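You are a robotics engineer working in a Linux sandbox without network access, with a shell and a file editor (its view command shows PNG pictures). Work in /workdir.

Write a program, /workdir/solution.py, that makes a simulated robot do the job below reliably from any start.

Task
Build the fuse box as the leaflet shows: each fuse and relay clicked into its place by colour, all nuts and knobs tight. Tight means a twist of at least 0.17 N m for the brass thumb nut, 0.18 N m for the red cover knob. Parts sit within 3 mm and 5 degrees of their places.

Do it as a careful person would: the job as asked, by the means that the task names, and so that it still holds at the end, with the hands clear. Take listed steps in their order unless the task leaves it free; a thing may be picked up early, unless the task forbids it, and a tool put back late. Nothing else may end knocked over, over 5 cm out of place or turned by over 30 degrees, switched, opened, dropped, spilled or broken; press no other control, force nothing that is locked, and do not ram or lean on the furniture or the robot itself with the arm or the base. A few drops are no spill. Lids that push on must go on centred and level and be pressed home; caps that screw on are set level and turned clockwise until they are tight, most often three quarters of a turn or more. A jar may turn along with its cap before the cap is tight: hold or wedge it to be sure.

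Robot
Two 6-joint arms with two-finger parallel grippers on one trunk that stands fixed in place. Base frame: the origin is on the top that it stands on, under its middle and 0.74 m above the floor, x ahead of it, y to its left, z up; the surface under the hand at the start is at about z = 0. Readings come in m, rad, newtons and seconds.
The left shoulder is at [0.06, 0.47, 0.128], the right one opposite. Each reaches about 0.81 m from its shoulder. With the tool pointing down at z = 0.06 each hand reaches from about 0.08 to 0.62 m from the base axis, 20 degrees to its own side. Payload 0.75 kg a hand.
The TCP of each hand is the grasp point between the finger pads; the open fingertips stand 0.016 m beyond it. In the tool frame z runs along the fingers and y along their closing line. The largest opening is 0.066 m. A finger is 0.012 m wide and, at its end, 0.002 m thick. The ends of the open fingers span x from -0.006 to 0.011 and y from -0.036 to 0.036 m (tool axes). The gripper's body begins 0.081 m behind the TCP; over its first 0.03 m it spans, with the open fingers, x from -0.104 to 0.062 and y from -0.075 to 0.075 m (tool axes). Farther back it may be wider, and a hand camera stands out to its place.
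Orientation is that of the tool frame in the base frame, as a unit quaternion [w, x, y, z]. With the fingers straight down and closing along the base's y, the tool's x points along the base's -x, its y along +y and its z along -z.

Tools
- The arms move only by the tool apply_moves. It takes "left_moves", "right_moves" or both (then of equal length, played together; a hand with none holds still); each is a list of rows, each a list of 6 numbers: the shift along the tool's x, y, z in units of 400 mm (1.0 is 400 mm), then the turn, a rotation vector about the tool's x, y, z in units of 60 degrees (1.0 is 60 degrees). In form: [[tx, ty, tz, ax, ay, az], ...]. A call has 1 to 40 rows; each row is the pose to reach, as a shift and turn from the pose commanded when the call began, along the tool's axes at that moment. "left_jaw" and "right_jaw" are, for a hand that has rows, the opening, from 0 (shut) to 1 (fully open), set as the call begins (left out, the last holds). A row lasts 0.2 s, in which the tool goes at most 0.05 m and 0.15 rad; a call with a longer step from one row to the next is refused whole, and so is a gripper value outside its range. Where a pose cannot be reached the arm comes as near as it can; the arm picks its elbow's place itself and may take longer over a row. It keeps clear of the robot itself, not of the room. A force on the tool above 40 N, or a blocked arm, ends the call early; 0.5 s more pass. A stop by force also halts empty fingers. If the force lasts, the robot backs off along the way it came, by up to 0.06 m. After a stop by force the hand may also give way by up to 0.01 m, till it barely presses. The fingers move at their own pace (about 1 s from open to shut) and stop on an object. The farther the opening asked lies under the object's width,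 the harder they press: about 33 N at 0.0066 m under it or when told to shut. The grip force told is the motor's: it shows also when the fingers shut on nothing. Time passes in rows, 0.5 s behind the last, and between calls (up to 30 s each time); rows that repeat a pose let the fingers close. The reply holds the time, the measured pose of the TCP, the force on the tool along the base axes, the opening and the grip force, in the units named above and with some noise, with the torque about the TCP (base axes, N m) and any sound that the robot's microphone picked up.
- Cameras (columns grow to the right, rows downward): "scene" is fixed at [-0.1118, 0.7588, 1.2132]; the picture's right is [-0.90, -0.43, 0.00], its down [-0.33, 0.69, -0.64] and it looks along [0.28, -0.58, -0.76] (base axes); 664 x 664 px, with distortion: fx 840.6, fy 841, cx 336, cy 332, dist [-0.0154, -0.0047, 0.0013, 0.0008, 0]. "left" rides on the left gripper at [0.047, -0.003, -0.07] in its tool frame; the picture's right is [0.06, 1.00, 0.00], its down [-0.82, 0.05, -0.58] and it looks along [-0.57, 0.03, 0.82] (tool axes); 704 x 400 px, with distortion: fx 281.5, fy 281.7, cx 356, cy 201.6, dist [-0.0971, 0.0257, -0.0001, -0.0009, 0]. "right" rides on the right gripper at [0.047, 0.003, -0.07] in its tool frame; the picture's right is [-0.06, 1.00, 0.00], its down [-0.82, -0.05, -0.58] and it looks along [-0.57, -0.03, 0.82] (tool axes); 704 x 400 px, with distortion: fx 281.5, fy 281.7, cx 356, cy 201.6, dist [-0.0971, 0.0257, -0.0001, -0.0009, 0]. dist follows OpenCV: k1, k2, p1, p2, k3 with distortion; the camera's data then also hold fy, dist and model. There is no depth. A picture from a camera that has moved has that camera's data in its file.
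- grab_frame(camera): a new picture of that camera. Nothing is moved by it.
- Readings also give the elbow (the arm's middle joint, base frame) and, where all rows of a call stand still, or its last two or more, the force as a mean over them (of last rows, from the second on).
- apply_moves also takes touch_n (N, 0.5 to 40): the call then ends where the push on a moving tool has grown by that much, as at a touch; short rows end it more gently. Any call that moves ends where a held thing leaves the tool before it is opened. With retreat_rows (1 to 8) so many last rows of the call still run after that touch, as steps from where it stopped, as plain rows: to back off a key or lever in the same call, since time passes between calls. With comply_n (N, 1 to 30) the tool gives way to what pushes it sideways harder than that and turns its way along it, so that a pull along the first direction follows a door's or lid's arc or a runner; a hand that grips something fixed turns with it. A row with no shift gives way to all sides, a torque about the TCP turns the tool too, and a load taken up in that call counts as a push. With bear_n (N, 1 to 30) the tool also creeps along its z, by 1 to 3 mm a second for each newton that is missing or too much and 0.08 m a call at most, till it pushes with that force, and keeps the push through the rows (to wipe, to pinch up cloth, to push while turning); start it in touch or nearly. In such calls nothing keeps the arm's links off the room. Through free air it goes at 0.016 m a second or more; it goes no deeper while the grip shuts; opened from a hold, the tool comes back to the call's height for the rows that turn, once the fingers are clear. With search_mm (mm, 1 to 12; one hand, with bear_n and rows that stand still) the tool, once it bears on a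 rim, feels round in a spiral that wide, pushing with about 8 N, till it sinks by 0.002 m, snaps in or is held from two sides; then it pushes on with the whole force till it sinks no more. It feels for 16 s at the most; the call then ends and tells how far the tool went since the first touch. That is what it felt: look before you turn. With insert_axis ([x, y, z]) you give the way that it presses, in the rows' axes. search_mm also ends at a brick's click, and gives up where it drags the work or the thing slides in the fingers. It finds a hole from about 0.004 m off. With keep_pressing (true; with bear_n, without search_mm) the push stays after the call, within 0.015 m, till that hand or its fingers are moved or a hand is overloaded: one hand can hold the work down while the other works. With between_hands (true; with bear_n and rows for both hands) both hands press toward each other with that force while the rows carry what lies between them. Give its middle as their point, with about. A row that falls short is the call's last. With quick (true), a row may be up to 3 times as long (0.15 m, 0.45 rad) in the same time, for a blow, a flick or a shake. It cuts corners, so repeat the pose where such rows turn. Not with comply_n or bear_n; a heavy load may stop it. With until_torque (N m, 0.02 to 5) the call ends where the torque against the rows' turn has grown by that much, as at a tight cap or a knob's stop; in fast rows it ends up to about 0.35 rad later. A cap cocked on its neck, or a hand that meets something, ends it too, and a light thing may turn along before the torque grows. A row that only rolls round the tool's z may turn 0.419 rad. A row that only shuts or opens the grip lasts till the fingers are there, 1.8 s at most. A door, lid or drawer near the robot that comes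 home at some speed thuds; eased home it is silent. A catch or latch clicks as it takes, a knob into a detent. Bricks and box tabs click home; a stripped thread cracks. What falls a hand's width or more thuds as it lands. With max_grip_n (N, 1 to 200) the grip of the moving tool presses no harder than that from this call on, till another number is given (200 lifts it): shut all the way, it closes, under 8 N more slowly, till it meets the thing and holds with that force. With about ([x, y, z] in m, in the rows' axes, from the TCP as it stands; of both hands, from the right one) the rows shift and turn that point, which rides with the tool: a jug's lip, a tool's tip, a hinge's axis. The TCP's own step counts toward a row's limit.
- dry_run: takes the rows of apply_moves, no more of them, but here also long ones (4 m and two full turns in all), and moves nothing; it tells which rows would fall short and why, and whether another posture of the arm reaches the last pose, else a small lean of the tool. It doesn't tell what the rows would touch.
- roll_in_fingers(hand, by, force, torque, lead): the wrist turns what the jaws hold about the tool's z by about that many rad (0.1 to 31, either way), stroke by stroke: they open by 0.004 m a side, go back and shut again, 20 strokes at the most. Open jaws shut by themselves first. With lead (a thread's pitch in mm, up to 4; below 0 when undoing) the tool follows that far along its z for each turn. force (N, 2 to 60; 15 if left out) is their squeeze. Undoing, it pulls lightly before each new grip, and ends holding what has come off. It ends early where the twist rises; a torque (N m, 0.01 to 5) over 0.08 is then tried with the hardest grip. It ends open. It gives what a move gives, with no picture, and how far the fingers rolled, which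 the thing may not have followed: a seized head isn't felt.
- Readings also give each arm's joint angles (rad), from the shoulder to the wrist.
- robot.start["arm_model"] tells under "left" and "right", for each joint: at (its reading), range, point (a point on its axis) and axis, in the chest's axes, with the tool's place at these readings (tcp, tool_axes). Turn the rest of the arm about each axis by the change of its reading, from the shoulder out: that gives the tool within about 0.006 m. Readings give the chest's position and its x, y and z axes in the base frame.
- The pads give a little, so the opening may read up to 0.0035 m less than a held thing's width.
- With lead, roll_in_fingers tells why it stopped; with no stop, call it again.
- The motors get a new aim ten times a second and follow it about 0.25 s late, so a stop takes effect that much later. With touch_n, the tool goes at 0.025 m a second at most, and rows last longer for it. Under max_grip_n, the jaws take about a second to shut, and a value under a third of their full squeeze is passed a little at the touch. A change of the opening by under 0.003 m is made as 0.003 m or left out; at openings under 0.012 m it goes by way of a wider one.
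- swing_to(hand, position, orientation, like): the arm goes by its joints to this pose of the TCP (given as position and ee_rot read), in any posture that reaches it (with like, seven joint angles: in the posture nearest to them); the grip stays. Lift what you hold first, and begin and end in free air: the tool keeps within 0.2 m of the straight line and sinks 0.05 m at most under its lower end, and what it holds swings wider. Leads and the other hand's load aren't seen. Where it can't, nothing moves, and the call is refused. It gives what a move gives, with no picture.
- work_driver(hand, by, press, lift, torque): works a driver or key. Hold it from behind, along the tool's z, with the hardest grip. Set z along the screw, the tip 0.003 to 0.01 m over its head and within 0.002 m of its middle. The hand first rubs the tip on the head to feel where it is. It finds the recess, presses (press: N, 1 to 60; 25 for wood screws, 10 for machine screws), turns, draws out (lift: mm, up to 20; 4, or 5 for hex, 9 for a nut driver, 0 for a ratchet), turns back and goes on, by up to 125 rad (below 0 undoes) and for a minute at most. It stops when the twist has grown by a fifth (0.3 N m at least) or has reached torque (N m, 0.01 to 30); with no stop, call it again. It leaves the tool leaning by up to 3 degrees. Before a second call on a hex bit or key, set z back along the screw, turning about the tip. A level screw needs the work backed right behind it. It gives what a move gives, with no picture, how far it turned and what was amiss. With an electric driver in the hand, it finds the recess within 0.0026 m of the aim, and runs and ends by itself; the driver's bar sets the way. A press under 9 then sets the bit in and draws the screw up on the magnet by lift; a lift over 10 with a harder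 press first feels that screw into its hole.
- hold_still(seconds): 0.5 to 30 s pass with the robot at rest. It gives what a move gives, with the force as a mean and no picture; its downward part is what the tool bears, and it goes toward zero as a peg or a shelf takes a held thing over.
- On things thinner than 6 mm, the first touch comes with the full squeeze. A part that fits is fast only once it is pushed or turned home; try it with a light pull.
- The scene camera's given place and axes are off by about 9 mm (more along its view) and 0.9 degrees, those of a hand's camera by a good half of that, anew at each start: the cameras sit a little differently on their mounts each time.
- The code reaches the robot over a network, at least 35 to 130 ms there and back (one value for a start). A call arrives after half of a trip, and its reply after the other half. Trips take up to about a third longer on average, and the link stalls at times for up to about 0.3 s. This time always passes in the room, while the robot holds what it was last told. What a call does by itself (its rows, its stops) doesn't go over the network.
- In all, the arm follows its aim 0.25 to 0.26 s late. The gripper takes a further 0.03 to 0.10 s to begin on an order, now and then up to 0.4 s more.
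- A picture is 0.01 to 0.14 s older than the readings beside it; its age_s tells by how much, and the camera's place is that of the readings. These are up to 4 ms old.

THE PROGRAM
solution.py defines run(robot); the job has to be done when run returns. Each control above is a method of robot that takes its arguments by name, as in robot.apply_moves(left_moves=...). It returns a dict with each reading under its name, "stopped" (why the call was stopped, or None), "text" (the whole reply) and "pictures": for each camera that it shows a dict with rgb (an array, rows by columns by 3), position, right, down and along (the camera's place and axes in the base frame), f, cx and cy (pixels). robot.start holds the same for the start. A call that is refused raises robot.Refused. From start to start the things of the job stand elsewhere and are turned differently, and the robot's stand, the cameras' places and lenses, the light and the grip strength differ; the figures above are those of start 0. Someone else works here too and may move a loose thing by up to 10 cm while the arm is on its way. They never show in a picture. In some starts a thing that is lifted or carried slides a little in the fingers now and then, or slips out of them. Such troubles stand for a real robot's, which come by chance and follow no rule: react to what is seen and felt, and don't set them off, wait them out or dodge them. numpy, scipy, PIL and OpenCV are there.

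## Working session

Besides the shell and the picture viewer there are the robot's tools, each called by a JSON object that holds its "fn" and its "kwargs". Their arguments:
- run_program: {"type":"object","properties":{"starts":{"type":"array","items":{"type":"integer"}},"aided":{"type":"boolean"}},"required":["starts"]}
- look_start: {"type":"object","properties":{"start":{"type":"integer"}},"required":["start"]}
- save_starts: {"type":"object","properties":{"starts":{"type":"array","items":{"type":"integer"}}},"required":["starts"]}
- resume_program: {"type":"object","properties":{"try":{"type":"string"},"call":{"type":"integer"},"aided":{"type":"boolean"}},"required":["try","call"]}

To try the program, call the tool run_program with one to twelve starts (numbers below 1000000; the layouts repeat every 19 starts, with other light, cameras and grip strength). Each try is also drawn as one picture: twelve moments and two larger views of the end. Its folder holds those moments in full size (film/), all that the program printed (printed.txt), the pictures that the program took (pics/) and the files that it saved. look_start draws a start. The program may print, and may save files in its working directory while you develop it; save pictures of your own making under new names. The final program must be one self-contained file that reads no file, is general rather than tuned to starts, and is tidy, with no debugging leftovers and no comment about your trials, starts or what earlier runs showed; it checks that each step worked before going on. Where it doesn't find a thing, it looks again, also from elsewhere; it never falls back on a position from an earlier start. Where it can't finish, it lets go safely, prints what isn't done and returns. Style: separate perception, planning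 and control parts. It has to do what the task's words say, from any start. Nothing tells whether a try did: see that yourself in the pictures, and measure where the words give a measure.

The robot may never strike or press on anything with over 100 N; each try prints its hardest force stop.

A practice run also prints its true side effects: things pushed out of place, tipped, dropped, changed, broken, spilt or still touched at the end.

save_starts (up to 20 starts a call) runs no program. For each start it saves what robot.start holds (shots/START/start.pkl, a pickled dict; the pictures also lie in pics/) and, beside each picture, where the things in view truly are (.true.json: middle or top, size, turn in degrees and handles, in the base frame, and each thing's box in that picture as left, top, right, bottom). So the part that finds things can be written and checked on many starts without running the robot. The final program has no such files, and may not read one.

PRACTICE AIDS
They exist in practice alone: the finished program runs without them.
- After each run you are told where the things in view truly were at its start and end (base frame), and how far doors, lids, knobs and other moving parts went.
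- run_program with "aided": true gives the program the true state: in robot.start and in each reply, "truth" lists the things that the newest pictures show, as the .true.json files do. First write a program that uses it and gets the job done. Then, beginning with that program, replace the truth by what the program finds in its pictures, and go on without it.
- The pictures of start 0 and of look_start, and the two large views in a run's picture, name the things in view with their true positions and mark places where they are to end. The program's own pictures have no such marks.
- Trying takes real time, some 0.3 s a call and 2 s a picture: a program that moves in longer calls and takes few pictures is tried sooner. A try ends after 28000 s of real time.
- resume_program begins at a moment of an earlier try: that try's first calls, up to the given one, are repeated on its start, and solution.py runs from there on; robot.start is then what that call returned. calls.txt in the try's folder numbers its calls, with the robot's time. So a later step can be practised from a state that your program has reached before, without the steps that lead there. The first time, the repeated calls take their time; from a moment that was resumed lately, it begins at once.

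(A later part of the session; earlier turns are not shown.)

```bash
cd /workdir; wc -l src/*.py; cat dev/d2.py; cat dev/d1.py
```

```text
   170 src/a_geometry.py
   156 src/b_kit.py
   358 src/c_vision.py
   329 src/d_models.py
   152 src/e_arm.py
   201 src/f_control.py
   340 src/g_planning.py
   105 src/g_zhands.py
   279 src/h_survey.py
   285 src/i_job.py
  2375 total
exec(open('/workdir/dev/d1.py').read())
ims=[]
for r,k,idx in(('016_start60',1,(65,66,67)),('016_start61',0,(79,80,81)),('016_start74',0,(73,74,75)),('015_start53',0,(35,36,37))):
    F=cp(r,cps(r,'setback')[k][0]); part=F.hands.part; F.hands.notice_loss(); mid=origin(part.pose); vs=views_of(r,idx[:2]); t=time.time()
    found=F.lookout.discover(vs,part.kind,mid,part); fits=[f for m,f in F.lookout.fits]
    print(r,part.kind.name,len(found),round(time.time()-t,1),'dropped at',mid*1000)
    for m,f in F.lookout.fits[:3]: print(round(m),'   ',carry(f.pose,part.kind.middle)*1000,f.pose[2,:3],round(f.matched),round(f.share,2))
    ims+=[drawfit(v,model_of(part.kind),fits[0].pose,4,(300,280)) for v in vs]
sheet(ims,4)
exec(open('/workdir/dev/lib.py').read())
import io,re,types,os
note=lambda *a:None
KINDS={k.name:k for k in [*FUSES.values(), *RELAYS.values(), MAIN_FUSE, WASHER, NUT, KNOB, COVER]}
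def cp(r,call):
    class U(pickle.Unpickler):
        def persistent_load(s,i): return KINDS.get(i)
        def find_class(s,m,n): return globals()[n] if m=='<run_path>' else super().find_class(m,n)
    return U(open(f'{rundir(r)}/cp_{call}.pkl','rb')).load()
def cps(r,name=''): return [(int(re.match(r'\[(\d+)\|p(\d+)',l).group(1)),int(re.match(r'\[(\d+)\|p(\d+)',l).group(2))) for l in open(rundir(r)+'/log.txt') if 'CHECKPOINT' in l and name in l]
```

```bash
cd /workdir; cat src/b_kit.py src/c_vision.py
```

```text
# ======================================================================================
# The kit, the leaflet and the gripper
# ======================================================================================


def mm(*lengths):
    return np.array(lengths) * MM


@dataclass(eq=False)
class Kind:
    """A sort of part. Its frame lies in the middle of its body's underside; y is the gripped way."""
    name: str
    shape: str
    size: np.ndarray  # of the body
    grip_depth: float  # of the fingertips under the top
    hue: tuple = None  # and how far it strays, in degrees; None for white and grey
    bore: float = 0.0
    pitch: float = 0.0  # of the thread
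    bevel: float = 0.0
    span: float = 0.0  # from the middle to each of two holes
    base: float = 0.0  # the height of a black plate under the coloured body
    blades: tuple = ()  # x, y and width of each

    @property
    def height(self):
        return self.size[2]

    @property
    def middle(self):
        return self.height / 2 * Z

    @property
    def round(self):
        return self.shape in ("nut", "washer")


FUSES = {colour: Kind(colour + " fuse", "block", mm(9, 29, 22), 11 * MM, hue, bevel=0.55 * MM,
                      blades=mm((0, -8, 8), (0, 8, 8)))
         for colour, hue in (("red", (0, 11)), ("orange", (26, 11)),
                             ("yellow", (53, 12)), ("green", (136, 25)))}
RELAYS = {colour: Kind(colour + " relay", "block", mm(22, 28, 26), 13 * MM, hue, bevel=1.25 * MM,
                       base=2.5 * MM, blades=mm(*product((-6, 6), (-6.6, 6.6), [6.4])))
          for colour, hue in (("blue", (222, 8)), ("grey", None), ("white", None))}
MAIN_FUSE = Kind("main fuse", "strap", mm(24, 19, 16), 12 * MM, (277, 22), 9.2 * MM,
                 bevel=1.4 * MM, span=25.4 * MM)
WASHER = Kind("washer", "washer", mm(19, 19, 2.4), 2.4 * MM, None, 9 * MM)
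NUT = Kind("brass nut", "nut", mm(22, 22, 14), 6 * MM, (48, 13), 8.3 * MM, 1.25 * MM)
KNOB = Kind("red knob", "nut", mm(25, 25, 14), 9 * MM, (0, 13), 6.3 * MM, 1.0 * MM)
COVER = Kind("cover", "cover", mm(60, 14, 53), 11 * MM, None, 8 * MM,  # sized as its handle
             bevel=1.1 * MM, span=110 * MM)

BLADES = 11 * MM  # stand out under a fuse or relay
HUB, HUB_RADIUS = mm(4, 6)  # the narrower foot of a nut or knob
STRAP_SIZE, STRAP_FOOT = mm(70, 17, 1.6), 5 * MM  # the main fuse's copper strap
LID_SIZE, HANDLE_SIZE, GASKET_SIZE = mm(248, 116, 35), mm(60, 14, 18), mm(245.5, 113.3, 2)

# The box's frame lies on the table under its middle: x towards the studs, y towards the cable.
BOX_SIZE = mm(248, 116, 30)
BOX_TOP = BOX_SIZE[2]
FUSE_SOCKETS = [mm(-77 + 15 * index, -24.4) for index in range(8)]
RELAY_SOCKETS = [mm(-72.5 + 32 * index, 25.6) for index in range(4)]
FUSE_MARK, RELAY_MARK = mm(11.22, 31.25), mm(24.25, 30.25)
STUDS, STUD_SIZE = [mm(71, -25.4), mm(71, 25.4)], mm(8, 8, 55)
POSTS, POST_SIZE, PILLAR_SIZE = [mm(-110, 0), mm(110, 0)], mm(6, 6, 79), mm(10, 10, 62)

# The rack and the tray lie with their x to the robot's right.
RACK_SIZE = mm(250, 139.5, 16)
FUSE_SLOTS = [mm(-98 + 28 * index, -35, 16) for index in range(8)]
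RELAY_SLOTS = [mm(-87 + 58 * index, 35, 16) for index in range(4)]
TRAY_SIZE = mm(259.5, 84, 6)
PEGS = [mm(45, -22, 15), mm(45, 22, 15)]  # their shoulders carry the washers
PEG_SIZE = mm(12, 12, 20)

FIXTURES = {
    "box": [Solid(shift(), BOX_SIZE), Solid(shift(*mm(-20, 92)), mm(46, 68, 34)),
            *(Solid(shift(*stud), STUD_SIZE, True) for stud in STUDS),
            *(Solid(shift(*post), size, True) for post in POSTS for size in (POST_SIZE, PILLAR_SIZE))],
    "rack": [Solid(shift(), RACK_SIZE)],
    "tray": [Solid(shift(), TRAY_SIZE), *(Solid(shift(*peg[:2]), PEG_SIZE, True) for peg in PEGS)]}
POLE = Solid(shift(), mm(60, 60, 900), True)
TRUNK = [POLE, Solid(shift(), mm(110, 110, 80), True)]
PEDESTALS = [Solid(shift(*mm(60, side * 470)), size, True)
             for side in (-1, 1) for size in (mm(230, 230, 20), mm(130, 130, 90))]
LEAFLET_ZONE = Solid(shift(0.45, -0.2) @ turn(Y, 25 * DEG) @ shift(0.1), mm(200, 600, 330))

# A finger's outline in the tool's frame; y counts from its pad.
FINGER_BACK = mm([17.45, 21.45, -29], [8.43, 1.97, 16])
FINGER_END = mm([8.14, -0.09, 16], [-1.28, -0.14, 16])
FINGER_FRONT = mm([-1.28, -0.14, 16], [-23.68, 6.13, -45])
FINGERTIP = mm(3, 0, 16)
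ROLL_TIP = mm(0.7, 0, 16)  # nuts are held there, next to the axis that the wrist rolls about
WIDEST = 66 * MM


def solids_of(kind, pose):
    if kind is COVER:
        return [Solid(pose, LID_SIZE), Solid(pose @ shift(z=LID_SIZE[2]), HANDLE_SIZE)]
    solids = [Solid(pose, kind.size, kind.round)]
    if kind is MAIN_FUSE:
        solids.append(Solid(pose @ shift(z=STRAP_FOOT), STRAP_SIZE))
    if kind.shape == "block":
        solids.append(Solid(pose @ shift(z=-BLADES), np.r_[kind.size[:2] - 7 * MM, BLADES]))
    return solids


def points_of(kind, pose):
    return np.vstack([solid.points() for solid in solids_of(kind, pose)])


def gripper_points(opening):
    """Points on the gripper's outside, in the tool's frame."""
    fingers = [(x, side * (opening / MM / 2 + y), 16 - rise)
               for rise in (0, 6, 14, 24, 36, 50, 70) for side in (-1, 1)
               for x in np.linspace(-5 - 0.3 * rise, 10 + 0.17 * rise, 3 + rise // 14)
               for y in (0, 2 + 0.43 * rise)]
    rail = product((-35, 0, 35), np.linspace(-75, 75, 8), [-81])
    housing = [(x, y, z) for x, z in ((-60, -95), (-82, -95), (-104, -95), (-122, -125))
               for y in (-25, 0, 25)]
    camera = product((38, 50, 64), (-15, 0, 15), [-60])
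    return mm(*fingers, *rail, *housing, *camera)


@dataclass(eq=False)
class Step:
    """One part's way into the box, in the box's frame."""
    kind: Kind
    number: int
    seat: np.ndarray
    entry: float  # the height over the seat at which the part meets its slots, stud or post
    facings: tuple  # the hand's possible headings in degrees, best first

    def __str__(self):
        return f"part {self.number} ({self.kind.name})"


def leaflet():
    """The steps in the leaflet's order; relays and fuses go along the box's x."""
    relays = [RELAYS[colour] for colour in ("grey", "blue", "blue", "white")]
    fuses = [FUSES[colour] for colour in
             ("red", "yellow", "green", "orange", "yellow", "red", "orange", "green")]
    rows = [(MAIN_FUSE, np.mean(STUDS, 0), 32.6, 17.4, (90, -90)),
            *((WASHER, stud, 39.2, 15.8, (90, -90)) for stud in STUDS),
            *((NUT, stud, 41.6, 13.4, (180, 90)) for stud in STUDS),
            *((kind, socket, 24.5, 11, (180,))
              for kind, socket in zip(relays + fuses, RELAY_SOCKETS + FUSE_SOCKETS)),
            (COVER, (0, 0), 30, 17, (0, 180)),
            (KNOB, POSTS[0], 65, 14, (0, 45, 80)),
            (KNOB, POSTS[1], 65, 14, (180, 135, 100))]
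    return [Step(kind, number, np.r_[place, height * MM], entry * MM, facings)
            for number, (kind, place, height, entry, facings) in enumerate(rows, 1)]


STEPS = leaflet()


# ======================================================================================
# Perception: pictures, edges and model fitting
# ======================================================================================

PROFILE_STEP = 0.5  # px between the samples of a profile across an edge


class View:
    """A picture with its lens, its camera's pose and the pixels that no finger hides."""

    def __init__(self, picture):
        self.rgb = cv2.GaussianBlur(np.asarray(picture["rgb"], np.float32), (0, 0), 0.7)
        self.focal = np.array([picture["f"], picture.get("fy", picture["f"])], float)
        self.centre = np.array([picture["cx"], picture["cy"]], float) - 0.5
        self.distortion = np.array(picture.get("dist", np.zeros(5)), float)
        axes = np.column_stack([picture["right"], picture["down"], picture["along"]])
        self.pose = frame(picture["position"], Rotation.from_matrix(axes).as_matrix())
        self.clear = np.ones(self.rgb.shape[:2], np.float32)
        self.joints = self.hand = self.opening = None

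    def pixels(self, points):
        """Pixels of points in the camera's frame."""
        flat = np.clip(points[..., :2] / np.maximum(points[..., 2:], 1e-4), -3, 3)
        x, y = flat[..., 0], flat[..., 1]
        k1, k2, p1, p2 = self.distortion[:4]
        r2 = np.minimum(x * x + y * y, 3.0)
        radial = 1 + r2 * (k1 + k2 * r2)
        bent = np.stack([x * radial + 2 * p1 * x * y + p2 * (r2 + 2 * x * x),
                         y * radial + 2 * p2 * x * y + p1 * (r2 + 2 * y * y)], -1)
        return bent * self.focal + self.centre

    def project(self, pose, points):
        return self.pixels(carry(inverse(self.pose) @ pose, points))

    def ray(self, pixel):
        flat = cv2.undistortPoints(np.reshape((pixel - self.centre) / self.focal, (1, 1, 2)),
                                   np.eye(3), self.distortion).ravel()
        return unit(self.pose[:3, :3] @ np.r_[flat, 1])

    def shows(self, pixels):
        return sample(self.clear, pixels, cv2.BORDER_CONSTANT) > 0.99

    def hide(self, pose, outline, margin=7):
        """Marks what lies behind a closed outline as hidden."""
        outline = np.asarray(outline)
        dense = np.linspace(outline, np.roll(outline, -1, 0), 12, axis=1).reshape(-1, 3)
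        polygon = [np.round(self.project(pose, dense)).astype(np.int32)]
        cv2.fillPoly(self.clear, polygon, 0)
        cv2.polylines(self.clear, polygon, True, 0, margin)

    def hide_glare(self):
        glare = cv2.erode((self.rgb.min(-1) > 200).astype(np.uint8), np.ones((13, 13)))
        self.clear[cv2.dilate(glare, np.ones((21, 21))) > 0] = 0

    def colours(self, pose, points):
        """Colours of those of the points that are in sight."""
        pixels = self.project(pose, points)
        return sample(self.rgb, pixels)[self.shows(pixels)]

    def plan(self, image, middle, span, cell):
        """The image laid on the level plane through middle, and the plane's points."""
        steps = np.arange(-span, span + cell / 2, cell)
        points = np.stack(np.meshgrid(steps, steps, [0.0]), -1)[:, :, 0] + middle
        pixels = self.project(np.eye(4), points)
        return sample(image, pixels), self.shows(pixels), points


def sample(image, pixels, border=cv2.BORDER_REPLICATE):
    grid = np.asarray(pixels, np.float32).reshape(len(pixels), -1, 2)
    values = cv2.remap(image, grid, None, cv2.INTER_LINEAR, borderMode=border)
    return values.reshape(pixels.shape[:-1] + image.shape[2:])


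def brightness(rgb):
    return rgb.mean(-1)


def chroma(rgb):
    """Colour as a complex number: its angle is the hue, its size the saturation."""
    red, green, blue = np.moveaxis(rgb, -1, 0)
    return (red - (green + blue) / 2 + 0.866j * (green - blue)) / (rgb.max(-1) + 12)


def ramp(value, low, high):
    return np.clip((value - low) / (high - low), 0, 1).astype(np.float32)


def tinted(hue, width, weak=0.12, strong=0.3):
    """A measure from 0 to 1 of how well colours match a hue (degrees)."""
    def likeness(rgb):
        colour = chroma(rgb) * np.exp(-1j * hue * DEG)
        return ramp(abs(colour), weak, strong) * ramp(abs(np.angle(colour)) / DEG, 2 * width, width)
    return likeness


def greyness(rgb):
    return ramp(abs(chroma(rgb)), 0.25, 0.1)


def redness(rgb):
    return rgb[..., 0] - rgb[..., 1:].mean(-1)


def across(values, pixels):
    """The profiles so many pixels further in and further out."""
    steps = round(pixels / PROFILE_STEP)
    return np.roll(values, steps, 1), np.roll(values, -steps, 1)


def any_step(profiles):
    inner, outer = across(profiles, 1)
    return np.linalg.norm(inner - outer, axis=-1) / 14


def bright_inside(profiles):
    inner, outer = across(brightness(profiles), 1)
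    return (inner - outer) / 8


def dark_inside(profiles):
    return -bright_inside(profiles)


def colour_inside(likeness):
    def strength(profiles):
        inner, outer = across(likeness(profiles), 2.5)
        return any_step(profiles) * ramp(inner - outer, -0.15, 0.45) * ramp(inner, 0, 0.3)
    return strength


def line_of(measure, half_width, contrast):
    def strength(profiles):
        values = measure(profiles)
        inner, outer = across(values, half_width)
        is_line = ramp(values - np.maximum(inner, outer), -contrast / 4, contrast / 4)
        return (values - (inner + outer) / 2) * is_line / contrast
    return strength


@dataclass
class Edge:
    """Points along an edge of a model. Strength rates profiles; 1 is a faint edge."""
    points: np.ndarray
    along: np.ndarray
    outward: np.ndarray
    strength: Callable
    noise: float = 1.0  # px

    def moved(self, pose):
        axes = pose[:3, :3].T
        return Edge(carry(pose, self.points), self.along @ axes, self.outward @ axes,
                    self.strength, self.noise)

    def only(self, keep):
        return Edge(self.points[keep], self.along[keep], self.outward[keep],
                    self.strength, self.noise)

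    def unhidden(self, solids, eye):
        hidden = np.zeros(len(self.points), bool)
        for solid in solids:
            hidden |= solid.hides(self.points, eye)
        return self.only(~hidden)


def joined(edges):
    stacks = [np.vstack([getattr(edge, name) for edge in edges])
              for name in ("points", "along", "outward")]
    return Edge(*stacks, edges[0].strength, edges[0].noise)


def polygon(corners, spacing, strength, noise=1.0):
    points, along = [], []
    for start, end in zip(corners, np.roll(corners, -1, 0)):
        count = int(np.linalg.norm(end - start) / spacing)
        for share in np.linspace(0, 1, count + 2)[1:-1]:
            points.append(start + share * (end - start))
            along.append(unit(end - start))
    points, along = np.reshape(points, (-1, 3)), np.reshape(along, (-1, 3))
    return Edge(points, along, unit(points - np.mean(corners, 0)), strength, noise)


def rectangle(x, y, z, width, depth):
    return np.array([[x + a * width / 2, y + b * depth / 2, z]
                     for a, b in ((-1, -1), (1, -1), (1, 1), (-1, 1))])


def circle(middle, radius, strength, noise=1.0, count=28):
    outward = spokes(count)
    return Edge(middle + radius * outward, np.cross(Z, outward), outward, strength, noise)


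def flanks(eye, place, radius, low, high, strength, noise):
    """The two sides of an upright cylinder."""
    outward = np.repeat([[1], [-1]], 5, 0) * unit(np.cross(Z, np.r_[place[:2] - eye[:2], 0]))
    heights = np.tile(np.linspace(low, high, 7)[1:-1], 2)[:, None]
    return Edge(np.r_[place[:2], 0] + radius * outward + heights * Z, np.tile(Z, (10, 1)),
                outward, strength, noise)


def hull_from(eye, vertices):
    """The vertices on the outline of a convex body, in order."""
    ahead = unit(vertices.mean(0) - eye)
    sideways = np.linalg.svd(ahead[None])[2][1:]
    rays = vertices - eye
    flat = (rays @ sideways.T) / (rays @ ahead)[:, None]
    return vertices[cv2.convexHull(flat.astype(np.float32), returnPoints=False).ravel()]


def bevelled_box(size, foot=0.0, bevel=1.1 * MM):
    half = size / 2
    return np.array([(foot + half[2]) * Z + np.array(signs) * (half - bevel * (1 - axis))
                     for signs in product((-1, 1), repeat=3) for axis in np.eye(3)])


class Profiles:
    """Edge strengths along the normals of a model's edges, as the pictures show them."""

    def __init__(self, views, model, pose, reach):
        self.offsets = np.arange(-reach, reach + 0.01, PROFILE_STEP)
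        border = 10
        wide = np.arange(-border, len(self.offsets) + border) * PROFILE_STEP - reach
        strengths, slopes, noises, shown = [], [], [], []
        nudged = [pose @ twist(step) for step in np.eye(6) * 1e-5]
        edges = [(view, edge) for view in views
                 for edge in model(origin(inverse(pose) @ view.pose)) if len(edge.points)]
        for view, edge in edges:
            pixels = view.project(pose, edge.points)
            along = unit(view.project(pose, edge.points + 1e-4 * edge.along) - pixels)
            outward = view.project(pose, edge.points + 1e-4 * edge.outward) - pixels
            normal = along[:, ::-1] * [-1, 1]
            normal *= np.where((normal * outward).sum(1) < 0, -1, 1)[:, None]
            line = pixels[:, None] + wide[:, None] * normal[:, None]
            colours = np.mean([sample(view.rgb, line + side * along[:, None])
                               for side in (-1.3, 0, 1.3)], 0)
            strengths.append((edge.strength(colours) * view.shows(line))[:, border:-border])
            slopes.append(np.column_stack(
                [((view.project(other, edge.points) - pixels) * normal).sum(1) / 1e-5
                 for other in nudged]))
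            noises.append(np.full(len(pixels), edge.noise))
            shown.append(view.shows(pixels))
        self.shown = np.concatenate(shown)
        self.strengths = np.maximum(np.vstack(strengths), 0)[self.shown]
        self.slopes = np.vstack(slopes)[self.shown]
        self.noises = np.concatenate(noises)[self.shown]

    def peaks(self):
        """How far out each edge point truly lies (px), and how sure that is (0 to 1)."""
        nearness = np.exp(-0.7 * (self.offsets / self.offsets[-1]) ** 2)
        best = (np.sqrt(self.strengths) * nearness)[:, 1:-1].argmax(1) + 1
        rows = np.arange(len(best))
        for _ in range(2):
            uphill = np.argmax([self.strengths[rows, best + side] for side in (-1, 0, 1)], 0)
            best = np.clip(best + uphill - 1, 1, len(self.offsets) - 2)
        before, peak, after = (self.strengths[rows, best + side] for side in (-1, 0, 1))
        fraction = np.clip((after - before) / (2 * (2 * peak - before - after) + 1e-9), -1, 1)
        sure = ramp(peak, 0.5, 1.5) * (peak >= np.maximum(before, after))
        return self.offsets[best] + PROFILE_STEP * fraction, sure

    def best_guess(self, spread):
        """The change of pose within the spread that puts most points on an edge."""
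        random = np.random.default_rng(0)
        votes = self.strengths / (self.strengths + 2) / self.noises[:, None]
        rows = np.arange(len(votes))
        leaders = np.zeros((1, 6))
        for scale, count in ((1.2, 2500), (0.35, 60), (0.12, 40)):
            blur = max(1.0, 0.2 * scale * self.offsets[-1])
            soft = gaussian_filter1d(maximum_filter1d(votes, int(blur) | 1), blur)
            soft[:, [0, -1]] = 0
            jitter = random.normal(size=(count, len(leaders), 6)) * spread * scale
            guesses = np.vstack([leaders, (leaders + jitter).reshape(-1, 6)])
            places = (guesses @ self.slopes.T - self.offsets[0]) / PROFILE_STEP + 0.5
            scores = soft[rows, np.clip(places, 0, votes.shape[1] - 1).astype(int)].sum(1)
            scores *= 1 - 0.004 * ((guesses / spread) ** 2).sum(1)
            leaders = guesses[np.argsort(-scores)[:25]]
        return leaders[0]


@dataclass
class Fit:
    pose: np.ndarray
    matched: float = 0.0  # number of edge points that lie on an edge
    share: float = 0.0  # their share of the points in sight
    covariance: np.ndarray = None

    @property
    def score(self):
        return self.matched * self.share


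def spread_of(flat, height, tilt, yaw):
    """How far a pose may be off, from millimetres and degrees."""
    return np.array([flat * MM, flat * MM, height * MM, tilt * DEG, tilt * DEG, yaw * DEG])


def fit_model(views, model, guess, spread):
    """Moves a model from the guess onto the pictures' edges; model(eye) gives its edges."""
    pose = guess
    found = Profiles(views, model, pose, 2)
    for scale in (1, 0.3):
        if len(found.slopes) < 8:
            return Fit(guess)
        reach = 3 * np.percentile(np.linalg.norm(found.slopes * spread * scale, axis=1), 80)
        if reach > 3:
            found = Profiles(views, model, pose, min(round(reach) + 1, 60))
            pose = pose @ twist(found.best_guess(spread * scale))
    return refine(views, model, pose, guess, spread)


def refine(views, model, pose, guess, spread):
    """Sharpens a pose that is nearly right, weighing the edges against the guess."""
    for reach in (4, 3, 2):
        found = Profiles(views, model, pose, reach)
        if len(found.slopes) < 8:
            return Fit(guess)
        offsets, sure = found.peaks()
        drift, step = untwist(inverse(guess) @ pose), np.zeros(6)
        for _ in range(6):
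            misses = offsets - found.slopes @ step
            weights = sure / found.noises ** 2 / (1 + (misses / (0.3 * reach)) ** 2) ** 2
            information = found.slopes.T @ (found.slopes * weights[:, None]) + np.diag(spread ** -2)
            step = np.linalg.solve(
                information, found.slopes.T @ (weights * offsets) - drift / spread ** 2)
        pose = pose @ twist(step)
    matched = float((sure * (abs(misses) < 0.5 + 0.6 * found.noises)).sum())
    return Fit(pose, matched, matched / len(sure), np.linalg.inv(information))


def best_fit(views, model, guesses, spread):
    return max((fit_model(views, model, guess, spread) for guess in guesses),
               key=lambda fit: fit.score, default=Fit(np.eye(4)))


def propose(view, image, patches, middle, span, yaws, scales=(1.0,), cell=1.5 * MM, count=4):
    """Level poses near middle where a pattern of (corners, weight) patches suits the image."""
    plan, shown, points = view.plan(image, middle, span, cell)
    size = int(max(np.linalg.norm(corners[:, :2], axis=1).max() for corners, _ in patches)
               * max(scales) / cell) + 12
    around = cv2.GaussianBlur(plan * shown, (0, 0), 5) / (
        cv2.GaussianBlur(shown.astype(np.float32), (0, 0), 5) + 1e-3)
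    plan = np.pad((plan - around) * shown, size)
    eye, proposals = origin(view.pose), []
    for yaw, scale in product(yaws, scales):
        pattern = np.zeros((2 * size + 1,) * 2, np.float32)
        for corners, weight in patches:
            layer = np.zeros((6 * size + 3,) * 2, np.float32)
            flat = 3 * (carry(turn(Z, yaw), corners)[:, :2] * scale / cell + size) + 1
            cv2.fillPoly(layer, [np.round(flat).astype(np.int32)], weight)
            pattern += cv2.resize(layer, pattern.shape, interpolation=cv2.INTER_AREA)
        pattern = cv2.GaussianBlur(pattern, (0, 0), 1.0)
        match = cv2.matchTemplate(plan, pattern / np.linalg.norm(pattern), cv2.TM_CCORR)
        for _ in range(count if len(yaws) == 1 else 1):
            _, score, _, (column, row) = cv2.minMaxLoc(match)
            cv2.circle(match, (column, row), 6, -1e9, -1)
            place = eye + (points[row, column] - eye) / scale
            proposals.append((score, level(*place, yaw)))
    return [pose for _, pose in sorted(proposals, key=lambda item: -item[0])[:count]]
```

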